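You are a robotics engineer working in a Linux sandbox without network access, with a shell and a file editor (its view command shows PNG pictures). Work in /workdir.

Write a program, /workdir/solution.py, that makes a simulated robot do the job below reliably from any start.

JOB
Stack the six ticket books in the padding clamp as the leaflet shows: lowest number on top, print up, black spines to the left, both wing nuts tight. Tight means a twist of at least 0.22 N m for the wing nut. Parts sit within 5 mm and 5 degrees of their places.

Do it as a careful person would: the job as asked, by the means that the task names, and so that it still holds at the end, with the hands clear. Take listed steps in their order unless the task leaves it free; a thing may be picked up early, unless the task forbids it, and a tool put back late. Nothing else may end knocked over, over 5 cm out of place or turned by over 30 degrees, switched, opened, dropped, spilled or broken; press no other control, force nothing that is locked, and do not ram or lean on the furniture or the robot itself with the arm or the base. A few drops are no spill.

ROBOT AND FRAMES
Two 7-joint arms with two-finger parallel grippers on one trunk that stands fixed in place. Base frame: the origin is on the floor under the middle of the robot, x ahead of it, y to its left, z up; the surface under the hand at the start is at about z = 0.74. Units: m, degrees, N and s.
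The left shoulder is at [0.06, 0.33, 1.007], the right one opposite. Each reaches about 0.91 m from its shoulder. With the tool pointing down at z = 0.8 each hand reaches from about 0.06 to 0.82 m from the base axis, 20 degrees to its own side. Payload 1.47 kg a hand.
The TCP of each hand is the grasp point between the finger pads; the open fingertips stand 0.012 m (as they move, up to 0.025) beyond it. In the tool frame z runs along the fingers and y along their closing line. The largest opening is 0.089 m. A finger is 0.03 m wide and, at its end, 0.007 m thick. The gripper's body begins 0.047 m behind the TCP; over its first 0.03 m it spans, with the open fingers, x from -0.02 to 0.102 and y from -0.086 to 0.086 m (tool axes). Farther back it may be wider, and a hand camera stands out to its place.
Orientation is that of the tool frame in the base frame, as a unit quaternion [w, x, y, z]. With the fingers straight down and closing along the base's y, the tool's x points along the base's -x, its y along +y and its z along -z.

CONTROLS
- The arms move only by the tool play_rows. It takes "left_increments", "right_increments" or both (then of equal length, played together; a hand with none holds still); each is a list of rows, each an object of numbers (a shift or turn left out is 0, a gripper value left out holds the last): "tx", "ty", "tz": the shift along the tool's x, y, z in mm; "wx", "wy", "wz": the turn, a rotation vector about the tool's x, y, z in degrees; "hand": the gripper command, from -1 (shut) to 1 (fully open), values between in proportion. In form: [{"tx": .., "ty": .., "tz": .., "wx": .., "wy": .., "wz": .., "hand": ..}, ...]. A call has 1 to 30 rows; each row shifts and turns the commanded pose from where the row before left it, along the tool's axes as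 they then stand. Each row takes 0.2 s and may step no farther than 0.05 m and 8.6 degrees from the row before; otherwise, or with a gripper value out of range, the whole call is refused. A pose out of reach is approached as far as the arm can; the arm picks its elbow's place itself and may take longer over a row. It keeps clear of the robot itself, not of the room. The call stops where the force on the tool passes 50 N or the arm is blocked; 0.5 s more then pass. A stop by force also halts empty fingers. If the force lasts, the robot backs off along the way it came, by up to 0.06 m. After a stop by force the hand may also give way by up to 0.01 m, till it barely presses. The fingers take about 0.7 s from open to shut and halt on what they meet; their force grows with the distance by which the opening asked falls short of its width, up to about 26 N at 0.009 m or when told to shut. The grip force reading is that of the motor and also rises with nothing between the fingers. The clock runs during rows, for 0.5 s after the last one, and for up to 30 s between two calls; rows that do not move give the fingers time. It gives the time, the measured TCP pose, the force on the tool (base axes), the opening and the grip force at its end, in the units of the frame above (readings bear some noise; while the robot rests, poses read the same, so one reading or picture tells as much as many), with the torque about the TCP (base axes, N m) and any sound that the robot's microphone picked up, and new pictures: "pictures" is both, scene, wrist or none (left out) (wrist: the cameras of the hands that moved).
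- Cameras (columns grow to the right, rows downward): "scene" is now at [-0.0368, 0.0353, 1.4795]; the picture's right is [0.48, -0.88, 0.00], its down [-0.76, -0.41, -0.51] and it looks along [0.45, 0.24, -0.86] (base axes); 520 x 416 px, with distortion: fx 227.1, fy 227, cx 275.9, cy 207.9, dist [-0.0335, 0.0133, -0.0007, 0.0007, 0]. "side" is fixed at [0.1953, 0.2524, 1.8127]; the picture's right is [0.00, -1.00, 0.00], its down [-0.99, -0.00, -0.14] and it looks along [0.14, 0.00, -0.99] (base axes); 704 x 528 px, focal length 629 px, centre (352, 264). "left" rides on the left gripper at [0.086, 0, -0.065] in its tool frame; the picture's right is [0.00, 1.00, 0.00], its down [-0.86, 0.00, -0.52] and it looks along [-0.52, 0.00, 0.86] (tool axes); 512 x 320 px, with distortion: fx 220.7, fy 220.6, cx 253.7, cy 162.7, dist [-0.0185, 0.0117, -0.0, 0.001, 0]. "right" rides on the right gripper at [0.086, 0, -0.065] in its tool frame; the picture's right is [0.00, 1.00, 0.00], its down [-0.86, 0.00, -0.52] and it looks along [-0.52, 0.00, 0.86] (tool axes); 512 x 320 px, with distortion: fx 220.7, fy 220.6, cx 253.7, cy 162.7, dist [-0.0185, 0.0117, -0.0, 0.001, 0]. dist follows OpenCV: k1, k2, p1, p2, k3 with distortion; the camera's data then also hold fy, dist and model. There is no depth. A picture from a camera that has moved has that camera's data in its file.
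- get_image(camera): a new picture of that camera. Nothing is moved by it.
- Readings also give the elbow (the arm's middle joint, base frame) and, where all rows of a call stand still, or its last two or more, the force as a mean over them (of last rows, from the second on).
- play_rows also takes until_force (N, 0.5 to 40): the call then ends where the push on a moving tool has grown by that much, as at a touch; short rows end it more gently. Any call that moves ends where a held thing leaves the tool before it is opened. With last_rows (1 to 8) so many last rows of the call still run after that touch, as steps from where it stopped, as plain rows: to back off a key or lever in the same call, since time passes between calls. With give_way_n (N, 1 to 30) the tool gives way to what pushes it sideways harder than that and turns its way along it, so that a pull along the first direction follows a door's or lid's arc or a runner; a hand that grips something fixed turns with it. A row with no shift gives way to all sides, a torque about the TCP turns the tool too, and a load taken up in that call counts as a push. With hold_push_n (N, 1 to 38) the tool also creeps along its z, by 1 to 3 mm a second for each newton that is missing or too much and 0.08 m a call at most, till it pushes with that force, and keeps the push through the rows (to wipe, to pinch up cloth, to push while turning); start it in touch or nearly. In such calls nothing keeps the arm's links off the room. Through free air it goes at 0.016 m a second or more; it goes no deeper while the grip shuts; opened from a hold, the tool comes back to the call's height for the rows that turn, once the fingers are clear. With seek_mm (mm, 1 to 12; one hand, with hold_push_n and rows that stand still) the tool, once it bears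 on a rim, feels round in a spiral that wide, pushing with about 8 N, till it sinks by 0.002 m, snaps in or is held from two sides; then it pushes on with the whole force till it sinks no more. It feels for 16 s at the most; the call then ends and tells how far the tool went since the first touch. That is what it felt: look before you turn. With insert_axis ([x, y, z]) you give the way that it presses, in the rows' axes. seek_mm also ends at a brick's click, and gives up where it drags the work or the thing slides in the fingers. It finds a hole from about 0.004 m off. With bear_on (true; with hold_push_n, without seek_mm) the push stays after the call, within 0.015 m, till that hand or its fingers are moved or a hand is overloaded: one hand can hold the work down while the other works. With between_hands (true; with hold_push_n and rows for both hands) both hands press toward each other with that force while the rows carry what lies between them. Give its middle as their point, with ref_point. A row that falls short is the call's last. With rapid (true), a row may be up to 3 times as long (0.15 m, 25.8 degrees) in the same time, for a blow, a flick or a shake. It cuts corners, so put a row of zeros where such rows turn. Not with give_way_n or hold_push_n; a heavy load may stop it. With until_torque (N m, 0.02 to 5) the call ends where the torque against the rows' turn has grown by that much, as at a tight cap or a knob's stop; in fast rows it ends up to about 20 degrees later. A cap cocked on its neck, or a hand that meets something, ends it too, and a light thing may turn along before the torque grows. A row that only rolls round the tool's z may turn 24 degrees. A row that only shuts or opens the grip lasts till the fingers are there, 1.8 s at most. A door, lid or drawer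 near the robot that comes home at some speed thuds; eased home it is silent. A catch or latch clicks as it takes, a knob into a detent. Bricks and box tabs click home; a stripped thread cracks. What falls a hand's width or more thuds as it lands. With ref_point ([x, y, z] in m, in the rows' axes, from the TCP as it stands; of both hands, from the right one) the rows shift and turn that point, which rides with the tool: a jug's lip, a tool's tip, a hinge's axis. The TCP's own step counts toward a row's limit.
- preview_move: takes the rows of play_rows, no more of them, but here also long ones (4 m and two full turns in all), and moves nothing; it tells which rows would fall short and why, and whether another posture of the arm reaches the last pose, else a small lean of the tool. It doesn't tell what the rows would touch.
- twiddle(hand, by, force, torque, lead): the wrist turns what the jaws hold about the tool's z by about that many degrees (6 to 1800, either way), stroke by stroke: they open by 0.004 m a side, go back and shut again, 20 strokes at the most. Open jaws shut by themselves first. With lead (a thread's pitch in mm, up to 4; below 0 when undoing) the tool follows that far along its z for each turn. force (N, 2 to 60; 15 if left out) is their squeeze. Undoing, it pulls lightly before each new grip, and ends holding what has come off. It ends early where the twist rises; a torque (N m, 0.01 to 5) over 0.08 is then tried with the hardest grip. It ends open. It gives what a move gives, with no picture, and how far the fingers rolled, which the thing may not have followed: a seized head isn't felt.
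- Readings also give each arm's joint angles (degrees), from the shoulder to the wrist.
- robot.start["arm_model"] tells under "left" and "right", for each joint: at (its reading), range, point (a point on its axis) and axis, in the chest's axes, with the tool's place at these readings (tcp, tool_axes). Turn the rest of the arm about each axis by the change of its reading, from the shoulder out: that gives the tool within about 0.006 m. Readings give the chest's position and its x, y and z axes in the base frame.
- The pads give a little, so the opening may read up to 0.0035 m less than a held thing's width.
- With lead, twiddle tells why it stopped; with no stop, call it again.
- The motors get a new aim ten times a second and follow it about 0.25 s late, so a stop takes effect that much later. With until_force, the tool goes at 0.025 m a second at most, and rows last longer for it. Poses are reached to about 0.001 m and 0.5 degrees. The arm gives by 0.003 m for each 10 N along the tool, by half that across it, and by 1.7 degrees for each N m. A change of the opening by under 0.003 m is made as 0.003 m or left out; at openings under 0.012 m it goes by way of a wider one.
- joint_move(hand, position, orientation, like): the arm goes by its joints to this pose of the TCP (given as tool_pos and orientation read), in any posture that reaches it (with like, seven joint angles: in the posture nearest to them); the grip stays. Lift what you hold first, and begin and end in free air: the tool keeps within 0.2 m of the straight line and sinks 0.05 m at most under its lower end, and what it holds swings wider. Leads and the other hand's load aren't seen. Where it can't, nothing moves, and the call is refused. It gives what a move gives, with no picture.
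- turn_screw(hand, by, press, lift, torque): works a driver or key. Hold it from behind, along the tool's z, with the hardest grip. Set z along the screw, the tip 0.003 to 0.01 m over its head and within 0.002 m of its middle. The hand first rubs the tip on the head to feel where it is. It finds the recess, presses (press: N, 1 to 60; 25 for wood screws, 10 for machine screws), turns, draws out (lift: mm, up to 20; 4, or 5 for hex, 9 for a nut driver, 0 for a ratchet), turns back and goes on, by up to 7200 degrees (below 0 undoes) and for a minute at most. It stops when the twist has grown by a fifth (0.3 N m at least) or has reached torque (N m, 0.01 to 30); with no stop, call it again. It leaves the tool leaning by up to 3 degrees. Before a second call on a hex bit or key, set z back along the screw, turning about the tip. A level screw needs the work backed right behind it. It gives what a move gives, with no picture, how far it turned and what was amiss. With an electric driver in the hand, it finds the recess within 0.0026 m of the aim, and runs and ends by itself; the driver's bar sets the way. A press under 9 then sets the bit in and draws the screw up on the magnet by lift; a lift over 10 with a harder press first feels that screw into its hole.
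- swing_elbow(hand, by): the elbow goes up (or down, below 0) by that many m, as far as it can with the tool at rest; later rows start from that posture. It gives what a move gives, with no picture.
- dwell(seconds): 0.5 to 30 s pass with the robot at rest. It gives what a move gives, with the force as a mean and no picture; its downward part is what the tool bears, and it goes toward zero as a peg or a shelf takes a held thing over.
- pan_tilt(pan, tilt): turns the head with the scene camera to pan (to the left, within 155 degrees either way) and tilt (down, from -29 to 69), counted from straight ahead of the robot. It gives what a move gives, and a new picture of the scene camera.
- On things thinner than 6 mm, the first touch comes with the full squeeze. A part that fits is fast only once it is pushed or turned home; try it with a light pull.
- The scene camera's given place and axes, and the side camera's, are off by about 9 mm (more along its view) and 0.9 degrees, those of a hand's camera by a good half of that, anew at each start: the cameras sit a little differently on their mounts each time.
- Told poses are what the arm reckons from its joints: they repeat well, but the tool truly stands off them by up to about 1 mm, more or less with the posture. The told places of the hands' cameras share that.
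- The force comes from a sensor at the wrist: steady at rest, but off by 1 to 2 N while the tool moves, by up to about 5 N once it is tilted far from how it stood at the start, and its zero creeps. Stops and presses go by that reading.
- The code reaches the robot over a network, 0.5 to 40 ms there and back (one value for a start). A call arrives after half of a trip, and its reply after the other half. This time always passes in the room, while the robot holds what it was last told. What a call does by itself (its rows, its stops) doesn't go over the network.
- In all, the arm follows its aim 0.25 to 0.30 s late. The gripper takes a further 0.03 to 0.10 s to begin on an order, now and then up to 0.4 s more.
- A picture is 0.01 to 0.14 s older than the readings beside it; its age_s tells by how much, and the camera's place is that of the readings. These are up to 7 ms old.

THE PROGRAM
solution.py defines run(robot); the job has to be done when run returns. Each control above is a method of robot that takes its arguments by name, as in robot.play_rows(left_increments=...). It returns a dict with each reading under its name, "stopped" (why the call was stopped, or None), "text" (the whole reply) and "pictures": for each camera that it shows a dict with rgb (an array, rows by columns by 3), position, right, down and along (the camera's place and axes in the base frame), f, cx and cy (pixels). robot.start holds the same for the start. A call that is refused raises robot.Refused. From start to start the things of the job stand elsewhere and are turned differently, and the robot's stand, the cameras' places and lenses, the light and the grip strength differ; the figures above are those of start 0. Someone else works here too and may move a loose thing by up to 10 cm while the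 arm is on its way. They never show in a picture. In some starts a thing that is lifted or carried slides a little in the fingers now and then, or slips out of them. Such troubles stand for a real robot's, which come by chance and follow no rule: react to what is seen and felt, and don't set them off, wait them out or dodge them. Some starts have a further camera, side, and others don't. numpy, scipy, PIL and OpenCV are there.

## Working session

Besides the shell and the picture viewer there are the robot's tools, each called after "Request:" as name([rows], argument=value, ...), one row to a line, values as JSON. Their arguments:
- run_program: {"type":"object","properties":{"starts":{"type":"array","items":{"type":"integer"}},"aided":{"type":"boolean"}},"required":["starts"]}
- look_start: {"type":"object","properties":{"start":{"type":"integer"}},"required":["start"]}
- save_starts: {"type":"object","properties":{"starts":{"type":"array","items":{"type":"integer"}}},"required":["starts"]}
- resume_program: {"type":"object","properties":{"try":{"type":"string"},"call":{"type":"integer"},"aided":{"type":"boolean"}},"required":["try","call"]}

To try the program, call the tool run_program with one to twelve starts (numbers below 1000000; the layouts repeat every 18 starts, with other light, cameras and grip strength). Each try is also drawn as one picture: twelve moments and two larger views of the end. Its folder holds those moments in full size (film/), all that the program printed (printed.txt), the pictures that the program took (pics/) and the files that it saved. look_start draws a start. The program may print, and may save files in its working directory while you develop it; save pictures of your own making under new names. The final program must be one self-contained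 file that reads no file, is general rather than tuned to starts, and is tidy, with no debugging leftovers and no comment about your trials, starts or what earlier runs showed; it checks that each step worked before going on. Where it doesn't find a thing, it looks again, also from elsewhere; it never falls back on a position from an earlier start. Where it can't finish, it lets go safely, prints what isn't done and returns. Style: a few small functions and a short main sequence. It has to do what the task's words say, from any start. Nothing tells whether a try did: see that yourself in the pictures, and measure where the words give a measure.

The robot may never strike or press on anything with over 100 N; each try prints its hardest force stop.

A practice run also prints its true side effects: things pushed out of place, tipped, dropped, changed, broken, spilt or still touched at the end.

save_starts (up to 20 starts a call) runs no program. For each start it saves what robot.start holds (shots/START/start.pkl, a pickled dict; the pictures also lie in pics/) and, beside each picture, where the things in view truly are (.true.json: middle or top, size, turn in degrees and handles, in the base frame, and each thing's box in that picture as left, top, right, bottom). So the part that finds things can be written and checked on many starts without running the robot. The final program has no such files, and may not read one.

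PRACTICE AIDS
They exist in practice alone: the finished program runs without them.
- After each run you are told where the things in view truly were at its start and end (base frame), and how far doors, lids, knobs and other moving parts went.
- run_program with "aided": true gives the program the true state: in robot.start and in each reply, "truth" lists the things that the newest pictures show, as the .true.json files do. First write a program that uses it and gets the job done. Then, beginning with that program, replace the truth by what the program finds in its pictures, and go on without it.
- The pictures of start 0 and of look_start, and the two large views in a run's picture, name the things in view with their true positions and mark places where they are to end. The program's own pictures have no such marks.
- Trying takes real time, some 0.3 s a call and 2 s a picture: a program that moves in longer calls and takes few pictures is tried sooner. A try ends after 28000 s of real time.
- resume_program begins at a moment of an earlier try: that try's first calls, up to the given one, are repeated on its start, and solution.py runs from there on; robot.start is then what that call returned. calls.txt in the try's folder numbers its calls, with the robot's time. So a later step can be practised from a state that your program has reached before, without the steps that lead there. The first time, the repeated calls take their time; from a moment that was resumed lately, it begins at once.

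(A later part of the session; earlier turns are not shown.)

```bash
cd /workdir && ls && wc -l src/* && cat src/a_core.py
```

```text
body.py
build.py
exp_lib.py
lib0.py
pics
runs
shots
solution.py
src
start0
tmp
  246 src/a_core.py
  200 src/b_vision.py
   51 src/c_parts.py
  113 src/d_find.py
   48 src/e_plan.py
  348 src/f_bench.py
   86 src/zz_hooks.py
 1092 total
"""Stacks six ticket books in the padding clamp and tightens its wing nuts.

Poses are 4 x 4 matrices in the robot's base frame, in m. A part's own frame has its origin in the middle
of its underside, x across it and y along it (a book's spine is at +y).
"""
import copy
from collections import namedtuple

import cv2
import numpy as np
from numpy.linalg import inv, norm
from scipy.spatial.transform import Rotation


class Trouble(Exception):
    """A step didn't work."""


# ---------------------------------------------------------------- geometry

X, Y, UP = np.eye(3)


def turn(axis, degrees):
    return Rotation.from_rotvec(np.multiply(axis, degrees), degrees=True).as_matrix()


def rotvec(R):
    return Rotation.from_matrix(R).as_rotvec(degrees=True)


def wrap(degrees, period=360):
    return (degrees + period / 2) % period - period / 2


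def heading(v):
    return np.degrees(np.arctan2(v[1], v[0]))


def unit(v):
    return v / (norm(v, axis=-1, keepdims=True) + 1e-12)


def angle(a, b):
    return np.degrees(np.arccos(np.clip(a @ b, -1, 1)))


def swing(a, b, share=1.0):
    """That share of the shortest rotation that takes the unit vector a to b."""
    return turn(unit(np.cross(a, b)), share * angle(a, b))


def pose(p=(0, 0, 0), R=np.eye(3)):
    T = np.eye(4)
    T[:3, :3], T[:3, 3] = R, p
    return T


def shifted(T, v):
    return pose(T[:3, 3] + v, T[:3, :3])


def nudged(T, change):
    """T after a shift and a turn (in radians) along its own axes."""
    return T @ pose(change[:3], cv2.Rodrigues(change[3:])[0])


def apply(T, points):
    return np.asarray(points) @ T[:3, :3].T + T[:3, 3]


def distance(A, B):
    return norm(A[:3, 3] - B[:3, 3])


def down(yaw, lean=0):
    """Tool axes: fingers down, the camera's side towards yaw, the fingers leaning that way by lean."""
    return turn(UP, yaw) @ np.diag([1.0, -1.0, -1.0]) @ turn(Y, lean)


def yaw_and_lean(T):
    lean = swing(-UP, T[:3, 2])
    return heading(lean.T @ T[:3, 0]), rotvec(lean)


def box_points(low, high, gap):
    axes = [np.linspace(a, b, int((b - a) / gap) + 2) for a, b in zip(low, high)]
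    return np.stack(np.meshgrid(*axes), -1).reshape(-1, 3)


def block(T, size, margin=0.0, gap=1.0):
    """Points that fill a box standing on T."""
    return apply(T, box_points(np.multiply(size, [-0.5, -0.5, 0]) - margin, np.multiply(size, [0.5, 0.5, 1]) + margin, gap))


def outside(points, T, size):
    """How far each point is from a box standing on T; below zero inside it."""
    return (np.abs(apply(inv(T), points) - size[2] / 2 * UP) - np.divide(size, 2)).max(-1)


def clearance(points, boxes):
    return min(outside(points, T, size).min() for T, size in boxes)


# ---------------------------------------------------------------- the arms

OPEN, REACH, WRIST, TRAVEL_HEIGHT = 0.089, 0.7, 160, 0.985
CAMERA = pose([0.086, 0, -0.065], turn(UP, 90) @ turn(X, -31.15))


def fingertip(opening):
    """How far the fingertips stand beyond the TCP; the fingers swing on links."""
    return np.sqrt(0.055 ** 2 - (opening / 2 - 0.009) ** 2) - 0.0308


def finger(opening):
    """Points that fill the finger on the tool's +y side."""
    tip, face = fingertip(opening), opening / 2
    return np.r_[box_points([-0.015, face, tip - 0.006], [0.015, face + 0.008, tip], 0.008),
                 box_points([-0.015, face, tip - 0.04], [0.015, face + 0.015, tip - 0.007], 0.012)]


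def hand(opening):
    """Points that fill the fingers, their links, the gripper's body, the camera and the wrist."""
    side = np.r_[finger(opening), box_points([-0.015, 0, -0.09], [0.015, opening / 2 + 0.04, -0.035], 0.02)]
    return np.r_[side, side * [1, -1, 1], box_points([0.075, -0.013, -0.095], [0.11, 0.013, -0.058], 0.015),
                 box_points([-0.058, -0.045, -0.3], [0.045, 0.045, -0.078], 0.035)]


def vantage(target, yaw, lean, away):
    """The tool pose from which the camera sees target a little above the picture's middle."""
    camera = pose(R=down(yaw, lean)) @ CAMERA
    return pose(target - apply(camera, [0, -0.1 * away, away]), down(yaw, lean))


class Arm:
    """One arm. It keeps track of the commanded pose, since rows count from there."""

    def __init__(self, robot, side):
        self.robot, self.side, self.reading = robot, side, robot.start
        self.shoulder = np.add(robot.start["chest position"], robot.start["arm_model"][side]["point"][0])
        self.outward = np.sign(self.shoulder[1])
        self.mount, self.aim, self.source, self.hang = CAMERA, self.pose, None, 0.0
        about = self.bearing(self.aim) + self.outward * self.get("joint angles")[6]
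        self.yaw = about + wrap(yaw_and_lean(self.aim)[0] - about)

    def get(self, name):
        return self.reading[f"{self.side}_{name}"]

    @property
    def pose(self):
        return pose(self.get("tool_pos"), Rotation.from_quat(self.get("orientation"), scalar_first=True).as_matrix())

    @property
    def opening(self):
        return self.get("width")

    def stretch(self, T):
        """The way from the shoulder to the wrist, with the tool at T."""
        return apply(T, -0.25 * UP) - self.shoulder

    def bearing(self, T):
        return heading(self.stretch(T))

    def twist(self, T):
        return wrap(yaw_and_lean(T)[0] - self.bearing(T))

    def effort(self, T):
        """Near zero for an easy pose; it grows steeply towards the limits of the reach and of the wrist."""
        way = self.stretch(T)
        far, near, twist = norm(way) / REACH, 0.18 / norm(way[:2]), self.twist(T) / WRIST
        return (far ** 16 + far ** 80) / 2 + near ** 6 + twist ** 16

    def aloft(self, T):
        """T raised till the hand and its load clear everything, and drawn in to where the arm reaches."""
        T = shifted(T, max(0, TRAVEL_HEIGHT + self.hang - T[2, 3]) * UP)
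        way = self.stretch(T)
        excess = max(0, norm(way[:2]) - np.sqrt(max(REACH ** 2 - way[2] ** 2, 0.1)))
        return shifted(T, -excess * unit(way * [1, 1, 0]))

    def rows_to(self, T, step, pace=8.4):
        start, yaw0, lean0 = self.aim[:3, 3], self.yaw, yaw_and_lean(self.aim)[1]
        yaw, lean = self.bearing(T) + self.twist(T), yaw_and_lean(T)[1]
        count = int(max(distance(T, self.aim) / step, (abs(yaw - yaw0) + norm(lean - lean0)) / pace)) + 1
        rows = []
        for s in np.arange(1, count + 1) / count:
            self.yaw = yaw0 + s * (yaw - yaw0)
            after = pose(start + s * (T[:3, 3] - start), turn(lean0 + s * (lean - lean0), 1) @ down(self.yaw))
            change = inv(self.aim) @ after
            values = np.r_[change[:3, 3] * 1000, rotvec(change[:3, :3])]
            rows.append(dict(zip(("tx", "ty", "tz", "wx", "wy", "wz"), values.tolist())))
            self.aim = after
        return rows

    def can_reach(self, T):
        twin = copy.copy(self)
        rows = [row for via in (self.aloft(self.aim), self.aloft(T), T) for row in twin.rows_to(via, 0.2, 30)]
        return not any("fall short" in key for key in self.robot.preview_move(**{f"{self.side}_increments": rows}))

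    def play(self, rows, **options):
        """Plays the rows; False if they were stopped or the hand didn't get there."""
        for first in range(0, len(rows), 30):
            self.reading = self.robot.play_rows(**{f"{self.side}_increments": rows[first:first + 30]}, **options)
            if self.reading["stopped"]:
                break
        error = inv(self.aim) @ self.pose
        shift, twist = error[:3, 3], np.radians(rotvec(error[:3, :3]))
        arrived = not self.reading["stopped"] and norm(shift) < 0.004 and norm(twist) < 0.05
        self.aim = nudged(self.aim, 0.5 * np.r_[shift, twist]) if arrived else self.pose
        self.yaw += wrap(yaw_and_lean(self.aim)[0] - self.yaw)
        return arrived

    def move(self, *poses, step=0.045, opening=None, **options):
        """Goes through the poses; False if it didn't get to the last."""
        rows = [row for T in poses for row in self.rows_to(T, step)]
        if opening is not None:
            rows[0]["hand"] = 2 * opening / OPEN - 1
        return self.play(rows + [{}], **options)

    def feel(self, T, force=3):
        """Goes slowly to T or till the hand meets something. Gives the way that is left, along the tool."""
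        self.move(T, step=max(0.002, distance(T, self.aim) / 28), until_force=force)
        return (T[:3, 3] - self.pose[:3, 3]) @ T[:3, 2]

    def travel(self, T, opening=None):
        """Goes up, across and down to T."""
        self.move(self.aloft(self.aim), self.aloft(T), T, opening=opening)
        if self.reading["stopped"]:
            raise Trouble(f"the {self.side} arm was stopped: {self.reading['stopped']}")

    def park(self):
        self.move(self.aloft(self.aim), pose(self.shoulder + [0.22, 0.19 * self.outward, 0.04], down(0)))

    def roll(self, degrees, **options):
        """Turns the tool clockwise about its own axis; False if that was stopped."""
        count, halfway = int(abs(degrees) / 23) + 1, self.yaw - degrees / 2
        self.aim = self.aim @ pose(R=turn(UP, degrees))
        done = self.play([{"wz": degrees / count}] * count + [{}], **options)
        self.yaw = halfway + wrap(self.yaw - halfway)
        return done

    def grip(self, opening):
        self.play([{"hand": 2 * opening / OPEN - 1}])

    def look(self):
        return View(self.robot.get_image(camera=self.side)["pictures"][self.side], self)
```

```bash
cd /workdir && cat src/b_vision.py src/c_parts.py
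```

```text
# ---------------------------------------------------------------- pictures

CELL = 0.003
GRID = np.stack(np.meshgrid(np.arange(0.1, 0.9, CELL), np.arange(-0.7, 0.9, CELL), [0.0], indexing="ij"), -1)[:, :, 0]


def sample(image, pixels, method=cv2.INTER_CUBIC):
    return cv2.remap(image, pixels.astype(np.float32), None, method)


def blur(image, sigma):
    return cv2.GaussianBlur(image, (0, 0), sigma)


def relative_colours(image):
    """Two colour ratios and the brightness, as logarithms, less the mat's: that takes out the light and the cast."""
    red, green, blue = np.moveaxis(np.log(image + 10), -1, 0)
    colours, mat = np.stack([red - green, green - blue, 0.3 * green], -1), np.array([0.03, 0.13, 1.49])
    for radius in (0.14, 0.1, 0.06):
        near = norm(colours - mat, axis=-1) < radius
        mat = np.median(colours[near], axis=0) if near.any() else mat
    return (colours - mat).astype(np.float32)


def colour_gap(colours, glare, shade):
    """How far the colours are from the line between glare and shade."""
    offset, line = colours - glare, shade - glare
    return norm(offset - np.clip(offset @ line / (line @ line), 0, 1)[..., None] * line, axis=-1)


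class View:
    """A hand camera's picture, placed by the tool's pose and the camera's measured mount."""

    def __init__(self, picture, arm):
        self.image = blur(picture["rgb"].astype(np.float32), 0.7)
        self.focal, self.centre = np.array([picture["f"], picture["fy"]]), np.array([picture["cx"], picture["cy"]])
        self.distortion = picture["dist"]
        axes = np.c_[picture["right"], picture["down"], picture["along"]] @ CAMERA[:3, :3].T
        self.tool = pose(arm.get("tool_pos"), Rotation.from_matrix(axes).as_matrix())
        self.camera = self.tool @ arm.mount
        self.colours = relative_colours(self.image)
        self.gaps = {name: colour_gap(self.colours, *np.float32(tint)) for name, tint in TINTS.items()}
        self.least_gap = np.minimum(np.min(list(self.gaps.values()), axis=0), 0.12)
        self.free = np.pad(np.ones(np.subtract(self.image.shape[:2], 8), np.uint8), 4)
        self.free = self.without(apply(self.tool, (finger(arm.opening) + link) * [1, side, 1])
                                 for side in (1, -1) for link in ([0, 0, 0], [0, 0.012, -0.025])).free

    def pixels(self, local):
        """Where points, given in the camera's frame, show in the picture."""
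        k1, k2, p1, p2, _ = self.distortion
        xy = local[..., :2] / np.maximum(local[..., 2:], 1e-3)
        r2 = np.minimum((xy ** 2).sum(-1, keepdims=True), 4)
        gain = 1 + k1 * r2 + k2 * r2 ** 2 + 2 * (xy @ [p2, p1])[..., None]
        return (xy * gain + r2 * [p2, p1]) * self.focal + self.centre

    def project(self, points):
        return self.pixels(apply(inv(self.camera), points))

    def without(self, bodies):
        """This view, less the parts that the bodies cover; each is given by its corners."""
        view = copy.copy(self)
        view.free = self.free.copy()
        for points in bodies:
            cv2.fillConvexPoly(view.free, cv2.convexHull(self.project(points).clip(-3000, 3000).astype(np.int32)), 0)
        return view

    def at(self, image, points):
        """The values of an image the size of this picture at rows of points; zero where they are hidden."""
        return sample(image * self.free, self.project(points), cv2.INTER_LINEAR)

    def painted(self, colour):
        """The image of where, of all known colours, this one is the nearest."""
        return (self.gaps[colour] <= self.least_gap).astype(np.float32)

    def brass(self):
        """The image of where there is brass."""
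        warmth, yellowness = self.colours[..., 0], self.colours[..., 1]
        return ((yellowness - warmth > 0.15) & (warmth > 0.03) & (yellowness > 0.25)).astype(np.float32)

    def contrast(self):
        """The images of the edges' strength, from 0 to 1, and of their direction, as one of four."""
        dx, dy = cv2.Sobel(self.image, -1, 1, 0), cv2.Sobel(self.image, -1, 0, 1)
        slope = ((dx + 1j * dy) ** 2).sum(-1)
        return np.clip(np.sqrt(abs(slope)) / 48 - 0.17, 0, 1), np.round(np.angle(slope) / (np.pi / 2)) % 4

    def find_edges(self, edges, local, reach):
        """The edges that show with the model at local, where the picture has them, their normals and weights."""
        points = apply(local, edges[:, 0])
        facing = np.einsum("nkj,nj->nk", edges[:, 2:] @ local[:3, :3].T, points) < 0
        pixels = self.pixels(points)
        shown = facing.all(1) & (sample(self.free, pixels[None], cv2.INTER_NEAREST)[0] > 0)
        if not shown.any():
            return np.zeros((0, 3)), np.zeros((0, 2)), np.zeros((0, 2)), np.zeros(0)
        edges, pixels = edges[shown], pixels[shown]
        normals = unit(self.pixels(apply(local, edges[:, 0] + 1e-4 * edges[:, 1])) - pixels)[:, ::-1] * [1, -1]
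        steps = np.arange(-reach - 1, reach + 1.1, 0.5)
        profile = sample(self.image, pixels[:, None] + steps[:, None] * normals[:, None])
        slope = norm(profile[:, 2:] - profile[:, :-2], axis=2)
        before, middle, after, steps = slope[:, :-2], slope[:, 1:-1], slope[:, 2:], steps[2:-2]
        peaks = middle * (middle > before) * (middle >= after)
        best = np.arange(len(peaks)), np.argmax(np.sqrt(peaks) * np.exp(-(steps / reach) ** 2), 1)
        offset = steps[best[1]] + 0.25 * ((before - after) / np.minimum(before + after - 2 * middle, -1e-6))[best]
        return edges[:, 0], pixels + offset[:, None] * normals, normals, np.minimum(peaks[best] / 10, 1) ** 2


def align(views, edges, locate, spread, reaches):
    """Fits the values that locate turns into the model's pose in each camera. Gives them and the share that fits."""
    def misses(values):
        return np.concatenate([((view.pixels(apply(local, points)) - pixels) * normals).sum(1)
                               for view, local, (points, pixels, normals, _) in zip(views, locate(values), found)])

    values = np.zeros(len(spread))
    for reach in reaches:
        found = [view.find_edges(edges, local, reach) for view, local in zip(views, locate(values))]
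        weights, miss = np.concatenate([f[3] for f in found]), misses(values)
        slopes = np.stack([misses(values + 1e-3 * change) - miss for change in np.diag(spread)], 1) * 1e3
        step = np.zeros(len(spread))
        for _ in range(4):
            weighted = slopes.T * weights / (1 + ((miss + slopes @ step) / (reach / 4)) ** 2)
            step = -np.linalg.solve(weighted @ slopes + np.eye(len(spread)), weighted @ miss + values / spread)
        values = values + step * spread
    return values, (weights * np.exp(-misses(values) ** 2)).sum() / max(len(weights), 30)


def fit(views, edges, T, spread, reaches=(8, 5, 3, 2, 2)):
    """The pose near T at which the edges match the views, and the share of them that do."""
    cameras = [inv(view.camera) for view in views]
    values, score = align(views, edges, lambda v: [c @ nudged(T, v) for c in cameras], np.array(spread), reaches)
    return nudged(T, values), score


def best_fit(views, edges, starts, spread, reaches=(8, 5, 3, 2, 2)):
    return max((fit(views, edges, T, spread, reaches) for T in starts), key=lambda found: found[1])


def peaks_of(plan, least):
    """Where on the grid the plan peaks at that value or more, the highest first."""
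    peaks = np.argwhere((plan == cv2.dilate(plan, np.ones((15, 15)))) & (plan >= least))
    return sorted(map(tuple, peaks), key=lambda cell: -plan[cell])


def rectangles(plan, size):
    """Poses on the grid of rectangles that the plan fills, with little of it around; the best first."""
    steps = CELL * np.arange(-int(size[1] / 2 / CELL) - 8, int(size[1] / 2 / CELL) + 9)
    offsets = np.stack(np.meshgrid(steps, steps, [0.0], indexing="ij"), -1)[:, :, 0]
    yaws, scores = range(-90, 90, 5), []
    for yaw in yaws:
        beyond = (np.abs(offsets @ turn(UP, yaw))[..., :2] - np.divide(size[:2], 2)).max(-1)
        inner, border = beyond < 0, (beyond > 0.003) & (beyond < 0.012)
        scores.append(cv2.filter2D(plan, -1, inner / inner.sum() - border / border.sum(), borderType=cv2.BORDER_CONSTANT))
    best = np.argmax(scores, axis=0)
    return [pose(GRID[cell], turn(UP, yaws[best[cell]])) for cell in peaks_of(blur(np.max(scores, axis=0), 1), 0.2)[:3]]


# ---------------------------------------------------------------- the parts

def rectangle(x, y):
    return np.array([[x, y], [-x, y], [-x, -y], [x, -y]]) / 2


def circle(diameter):
    angles = np.radians(np.arange(0, 360, 15))
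    return np.c_[np.cos(angles), np.sin(angles)] * diameter / 2 * 1.008


def edge(a, b, faces, gap):
    """Samples of the edge from a to b: place, direction and two normals that must face the camera."""
    count = max(1, round(norm(b - a) / gap))
    return [[a + (b - a) * (k + 0.5) / count, unit(b - a), *faces] for k in range(count)]


def sides(polygon, z):
    corners = np.c_[polygon, np.full(len(polygon), z)]
    return zip(corners, np.roll(corners, -1, axis=0))


def mark(polygon, z, facing=UP, gap=0.003):
    """The edges of a hole or a print in a flat face."""
    return np.array([s for a, b in sides(polygon, z) for s in edge(a, b, (facing, facing), gap)])


def prism(polygon, low, high, gap=0.003):
    """The edges of an upright prism over an anticlockwise polygon."""
    samples = [*mark(polygon, high, UP, gap), *mark(polygon, low, -UP, gap)]
    normals = [unit(np.cross(b - a, UP)) for a, b in sides(polygon, low)]
    for (a, b), normal, before in zip(sides(polygon, low), normals, np.roll(normals, 1, axis=0)):
        rise = (high - low) * UP
        samples += edge(a, b, (UP, normal), gap) + edge(a + rise, b + rise, (-UP, normal), gap)
        samples += edge(a, a + rise, (normal, -before), gap) + edge(a, a + rise, (-normal, before), gap)
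    return np.array(samples)


def ring(diameter, bore, height):
    return np.r_[prism(circle(diameter), 0, height), mark(circle(bore), height), mark(circle(bore), 0, -UP)]


def placed(T, edges):
    return np.concatenate([apply(T, edges[:, :1]), edges[:, 1:] @ T[:3, :3].T], axis=1)


TINTS = {  # each colour in glare and in shade, as relative_colours gives it
    "mat": [(0, -0.015, 0.04), (0, 0.03, -0.08)], "black": [(0.03, -0.03, -0.17), (0, -0.05, -0.45)],
    "wood": [(0.16, 0.1, -0.02), (0.24, 0.25, -0.12)], "tan": [(0.05, 0.14, 0.13), (0.16, 0.26, 0.09)],
    "base": [(-0.1, 0.03, 0.07), (-0.32, 0.23, -0.03)], "red": [(0.5, 0.02, -0.03), (0.95, 0.1, -0.18)],
    "orange": [(0.15, 0.31, 0.09), (0.32, 0.55, 0.05)], "blue": [(-0.11, -0.15, 0.15), (-0.2, -0.23, 0.09)],
    "green": [(-0.12, 0.11, 0.14), (-0.2, 0.24, 0.11)], "pink": [(0.11, -0.13, 0.12), (0.29, -0.13, 0.08)],
    "yellow": [(0, 0.13, 0.15), (0.08, 0.75, 0.11)], "white": [(0.02, 0, 0.14), (0, -0.1, 0.16)]}
TABLE, MAT_TOP = 0.74, 0.752
PLATE, SEAT, ROD_TOP, ROD_Y, PEG, SPINE, PITCH = 0.022, 0.162, 0.173, 0.108, 0.013, 0.013, 0.00125
SOCKET = np.array([0.028, 0.0725])
ANGLE_BAR = np.array([[1.5, 1.5], [-20, 1.5], [-20, -1.5], [-1.5, -1.5], [-1.5, -20], [1.5, -20]]) / 1000
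WING = np.array([[8.5, 3.5], [17.5, 9], [20, 16.3], [18, 20.7], [13.2, 21.2], [7.7, 12.5]]) / 1000

# A way to hold a part: the point midway between the fingers, the tool's yaw, the part's width there, how far the
# fingertips go beyond that point, and whether the part can be put in the clamp when held so.
Pinch = namedtuple("Pinch", "centre yaw width bite final")
Pinch.opening = property(lambda pinch: min(pinch.width + 0.016, 0.06))
# turns: the turns about its upright axis with which a part fits its place equally well.
Kind = namedtuple("Kind", "name colour size edges pinches turns", defaults=((), (0,)))


def slab(name, colour, size, marks=(), offset=0.0, turns=(0, 180)):
    """A flat part, held across at offset from its middle towards the hand's camera, or else further out."""
    width, length, height = size
    pinches = [Pinch((0, side * along, height / 2), side * 90, width, height / 2 - 0.002, along == offset)
               for side in (1, -1) for along in (offset, 0.035, -0.035)]
    edges = [prism(rectangle(width, length), 0, height)] + [mark(polygon, height) for polygon in marks]
    return Kind(name, colour, size, np.concatenate(edges), pinches, turns)


MAT = slab("mat", "mat", (0.31, 0.78, MAT_TOP - TABLE))
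HOLDER = slab("guides' holder", "wood", (0.048, 0.14, 0.018))
BASE = slab("clamp", "base", (0.104, 0.256, PLATE), [rectangle(0.01, 0.01) + SOCKET * [1, side] for side in (1, -1)])
CLAMP_EDGES = np.concatenate([BASE.edges] + [mark(circle(0.007) + [0, y], ROD_TOP) for y in (ROD_Y, -ROD_Y)])
BOARD = slab("pressing board", "tan", (0.052, 0.14, 0.012), offset=-0.009)
BOOKS = [slab(f"{colour} ticket book", colour, (0.052, 0.14, 0.016), [rectangle(0.052, SPINE) + [0, 0.0635]], -0.009, (0,))
         for colour in ("orange", "blue", "green", "pink", "yellow", "white")]  # numbers 0501 down to 0001
BAR = slab("top bar", "red", (0.028, 0.248, 0.012), [circle(0.01) + [0, y] for y in (ROD_Y, -ROD_Y)], 0.03)
GUIDE = Kind("corner guide", None, (0.04, 0.04, 0.125),
             np.concatenate([prism(ANGLE_BAR, PEG, 0.125, 0.006), mark(ANGLE_BAR, 0.125, UP, 0.002),
                             prism(rectangle(0.009, 0.009), 0, PEG)]),
             [Pinch((-0.00925, -0.00925, 0.111), yaw, 0.0215, 0.012, True) for yaw in (0, 90)])
COLLAR = Kind("collar", None, (0.024, 0.024, 0.008), ring(0.024, 0.009, 0.008),
              [Pinch((0, 0, 0.004), yaw, 0.024, 0.003, True) for yaw in range(0, 360, 15)], range(0, 360, 60))
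NUT = Kind("wing nut", None, (0.04, 0.04, 0.021),
           np.concatenate([ring(0.018, 0.008, 0.012)] + [
               placed(pose(R=turn(UP, yaw) @ turn(X, 90)), prism(WING, -0.00175, 0.00175, 0.002)) for yaw in (0, 180)]),
           [Pinch((0, 0, 0.006), yaw, 0.018, 0.004, True) for yaw in (0, 180)]
           + [Pinch((0, 0, 0.016), yaw, 0.04, 0.006, False) for yaw in (90, -90)], range(0, 360, 60))
```

```bash
cd /workdir && cat src/d_find.py src/e_plan.py
```

```text
# ---------------------------------------------------------------- finding the parts

FLAT = (0.005, 0.005, 1e-5, 1e-5, 1e-5, 0.05)  # how far a fit may stray along and about a part's axes
LOOSE = (0.008, 0.008, 0.004, 0.1, 0.1, 0.1)
RANDOM = np.random.default_rng(0)


def likeness(view, kind, T):
    """How much the top of a flat part at T looks like its kind: by its colour, a book also by its spine and heading."""
    width, length, height = kind.size
    top = box_points([-0.44 * width, -0.48 * length, height], [0.44 * width, 0.48 * length, height], length / 45)
    top = top[view.at(np.float32(1), apply(T, top)[None])[0] > 0.99]
    if len(top) < 150:
        return 0
    share = view.at(view.painted(kind.colour), apply(T, top)[None]).mean()
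    if not kind.name.endswith("book"):
        return share ** 2
    x, y, _ = top.T
    ink = (y > length / 2 - SPINE) + 0.6 * ((abs(x - 0.011) < 0.0075) & (abs(y + 0.023) < 0.04))
    brightness = view.at(view.colours[..., 2], apply(T, top)[None])[0]
    return 1.6 * np.sqrt(share) * max(0, unit(ink.mean() - ink) @ unit(brightness - brightness.mean())) ** 2


def outlines(view, kind, height, region=True):
    """Rough poses at that height, within a region of the grid, of patches with a flat part's colour and size."""
    plan = view.at(view.painted(kind.colour), GRID + (height + kind.size[2]) * UP) * region
    return [shifted(T, height * UP) for T in rectangles(plan, kind.size)]


def find_slabs(view, kind, height, region=True, least=0.33):
    """The poses of the flat parts of a kind that lie at that height, the best match first."""
    found = []
    for rough in outlines(view, kind, height, region):
        fits = [fit([view], kind.edges, rough @ pose(R=turn(UP, yaw)) @ pose([x, y, 0]), FLAT, (6, 4, 3, 2, 2))
                for yaw in ((0, 180) if kind.name.endswith("book") else (0,))
                for x, y in ((0, 0), (0, 0.007), (0, 0.013), (0.005, 0), (-0.005, 0))]
        found.append(max(((score * likeness(view, kind, T), T) for T, score in fits), key=lambda pair: pair[0]))
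    return [T for score, T in sorted(found, key=lambda pair: -pair[0]) if score > least]


def find_guides(view, holders):
    """The one of these holder poses that has guides standing in it, and the guides' poses."""
    def guide_in(socket):
        starts = [socket @ pose(R=turn(UP, yaw)) for yaw in range(0, 360, 90)]
        return best_fit([view], GUIDE.edges, starts, (0.002, 0.002, 0.0005, 0.02, 0.02, 0.15), (5, 3, 2, 2, 2))

    found = [[guide_in(holder @ pose([0, y, 0.005])) for y in (0.035, -0.035)] for holder in holders]
    best = np.argmax([first[1] + second[1] for first, second in found])
    return holders[best], [T for T, score in found[best] if score > 0.45]


def signs(view, kind):
    """A plan of where a nut seems to lie, by its brass, or a collar, by edges that run in all directions."""
    points = GRID + MAT_TOP * UP
    brass = blur(view.at(view.brass(), points), 3)
    if kind is NUT:
        return brass
    strength, direction = view.contrast()
    strength *= cv2.erode(view.free, np.ones((5, 5)))
    edges = [blur(view.at(cv2.blur(strength * (direction == k), (3, 3)), points), 3) for k in range(4)]
    return 4 * np.min(edges, axis=0) * (brass < 0.02)


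def find_attitude(views, kind, near, count=200):
    """The pose of a collar or a nut, however it lies, from close views, and how well it fits."""
    def cover(R, p):
        points = outline @ R.transpose(0, 2, 1) + p[:, None]
        return sum(sample(cue, view.project(points), cv2.INTER_LINEAR).mean(1) for view, cue in zip(views, cues))

    middle = pose(kind.size[2] / 2 * UP)
    edges = placed(inv(middle), kind.edges)
    outline = RANDOM.permutation(np.unique(edges[:, 0].round(4), axis=0))[:90]
    cues = [blur(view.brass(), 1) if kind is NUT else blur(view.contrast()[0], 1.5) for view in views]
    R = Rotation.from_euler("ZYZ", RANDOM.uniform(0, 2 * np.pi, (count, 3))).as_matrix()
    p = RANDOM.normal(near, 0.005, (count, 3))
    for size in np.geomspace(1, 0.15, 60):
        new_R, new_p = R @ turn(RANDOM.normal(0, 23, (count, 3)), size), RANDOM.normal(p, 0.003 * size)
        better = cover(new_R, new_p) > cover(R, p)
        R[better], p[better] = new_R[better], new_p[better]
    T, score = best_fit(views, edges, map(pose, p, R), [0.003] * 3 + [0.3] * 3, (5, 3, 3, 2, 2, 2))
    if kind is COLLAR and T[2, 2] < 0:
        T = T @ pose(R=turn(X, 180))
    return T @ inv(middle), score


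def settled(T, kind):
    """T put level, if it is nearly so."""
    if angle(T[:3, 2], UP) > 5:
        return T
    middle = pose(kind.size[2] / 2 * UP)
    return pose((T @ middle)[:3, 3], swing(T[:3, 2], UP) @ T[:3, :3]) @ inv(middle)


def calibrate(views, start):
    """The camera's mount and the clamp's pose that best explain these views of the clamp, and how well."""
    def locate(values):
        mount, clamp = nudged(CAMERA, values[:6]), nudged(start, values[6:12])
        return [inv(view.tool @ mount) @ shifted(clamp, error) for view, error in zip(views, values[12:].reshape(-1, 3))]

    spread = np.r_[0.004, 0.004, 0.007, [0.01] * 3, np.multiply(FLAT, 2), [0.0003] * 3 * len(views)]
    values, score = align(views, CLAMP_EDGES, locate, spread, (14, 10, 7, 5, 3, 2, 2))
    return nudged(CAMERA, values[:6]), nudged(start, values[6:12]), score


def find_in_hand(view, kind, expected):
    """The pose of a held part in the tool's frame; it may have slid or tipped between the pads."""
    slides = [pose([x, 0, z], turn(Y, tip)) for x, z, tip in
              ((0, 0, 0), (0.008, 0, 0), (-0.008, 0, 0), (0, 0.006, 0), (0, 0, 10), (0, 0, -10))]
    T, score = best_fit([view], placed(expected, kind.edges), [view.tool @ slide for slide in slides],
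                        (0.005, 0.0003, 0.002, 0.004, 0.1, 0.004), (12, 8, 5, 3, 2, 2))
    return inv(view.tool) @ T @ expected, score


# ---------------------------------------------------------------- choosing a grasp

LEANS = range(-30, 61, 15)
Item = namedtuple("Item", "kind T views")
# held: the part's pose in the tool's frame. goal: its pose in the clamp's frame, or None to set it down for a new grip.
Plan = namedtuple("Plan", "cost arm item pinch held goal")


def middle(kind, T):
    return apply(T, kind.size[2] / 2 * UP)


def crowding(tool, opening, boxes):
    """Near zero if the hand has room between the boxes; it grows steeply as it comes to touch one."""
    return np.exp(min(-clearance(apply(tool, hand(opening)), boxes) / 0.0015, 12))


def grasps(kind, T):
    """The pinches that the hand can lean to for the part at T, each with the tool's pose."""
    for pinch in kind.pinches:
        square = T @ pose(pinch.centre, down(pinch.yaw))
        frames = [square]
        if kind in (COLLAR, NUT) and abs(square[2, 1]) < 0.42:
            frames += [pose(square[:3, 3], down(heading(square[:3, 1]) + 90, lean)) @ pose(slide * X)
                       for lean in LEANS for slide in (0, 0.01, -0.01)]
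        for frame in frames:
            if -0.55 < frame[2, 0] < 0.87 and abs(frame[2, 1]) < 0.42 and frame[2, 2] < 0:
                final = pinch.final and angle(frame[:3, 2], square[:3, 2]) < 3
                yield pinch._replace(final=final), frame @ pose((pinch.bite - fingertip(pinch.width)) * UP)


def sunk(tool, pinch, mat):
    """How far the tool has to come back along its axis for the fingers to clear the mat and the table."""
    side = np.r_[finger(pinch.width), finger(pinch.opening)]
    points = apply(tool, np.r_[side, side * [1, -1, 1]])
    over_mat = (abs(apply(inv(mat), points)[:, :2]) < np.divide(MAT.size[:2], 2) + 0.002).all(1)
    return max(0, (np.where(over_mat, MAT_TOP, TABLE) + 0.0005 - points[:, 2]).max() / -tool[2, 2])


def landing(kind, pinch, held):
    """How badly a held part lands when it is set down at the best lean of the tool, and that lean."""
    def badness(up):
        drop = (apply(held, kind.edges[:, 0]) @ up).min() - (finger(pinch.width) @ up).min()
        return angle(held[:3, 2], up) / 30 + max(0, drop) / 0.02

    return min((badness(down(0, lean)[2]), lean) for lean in LEANS)
```

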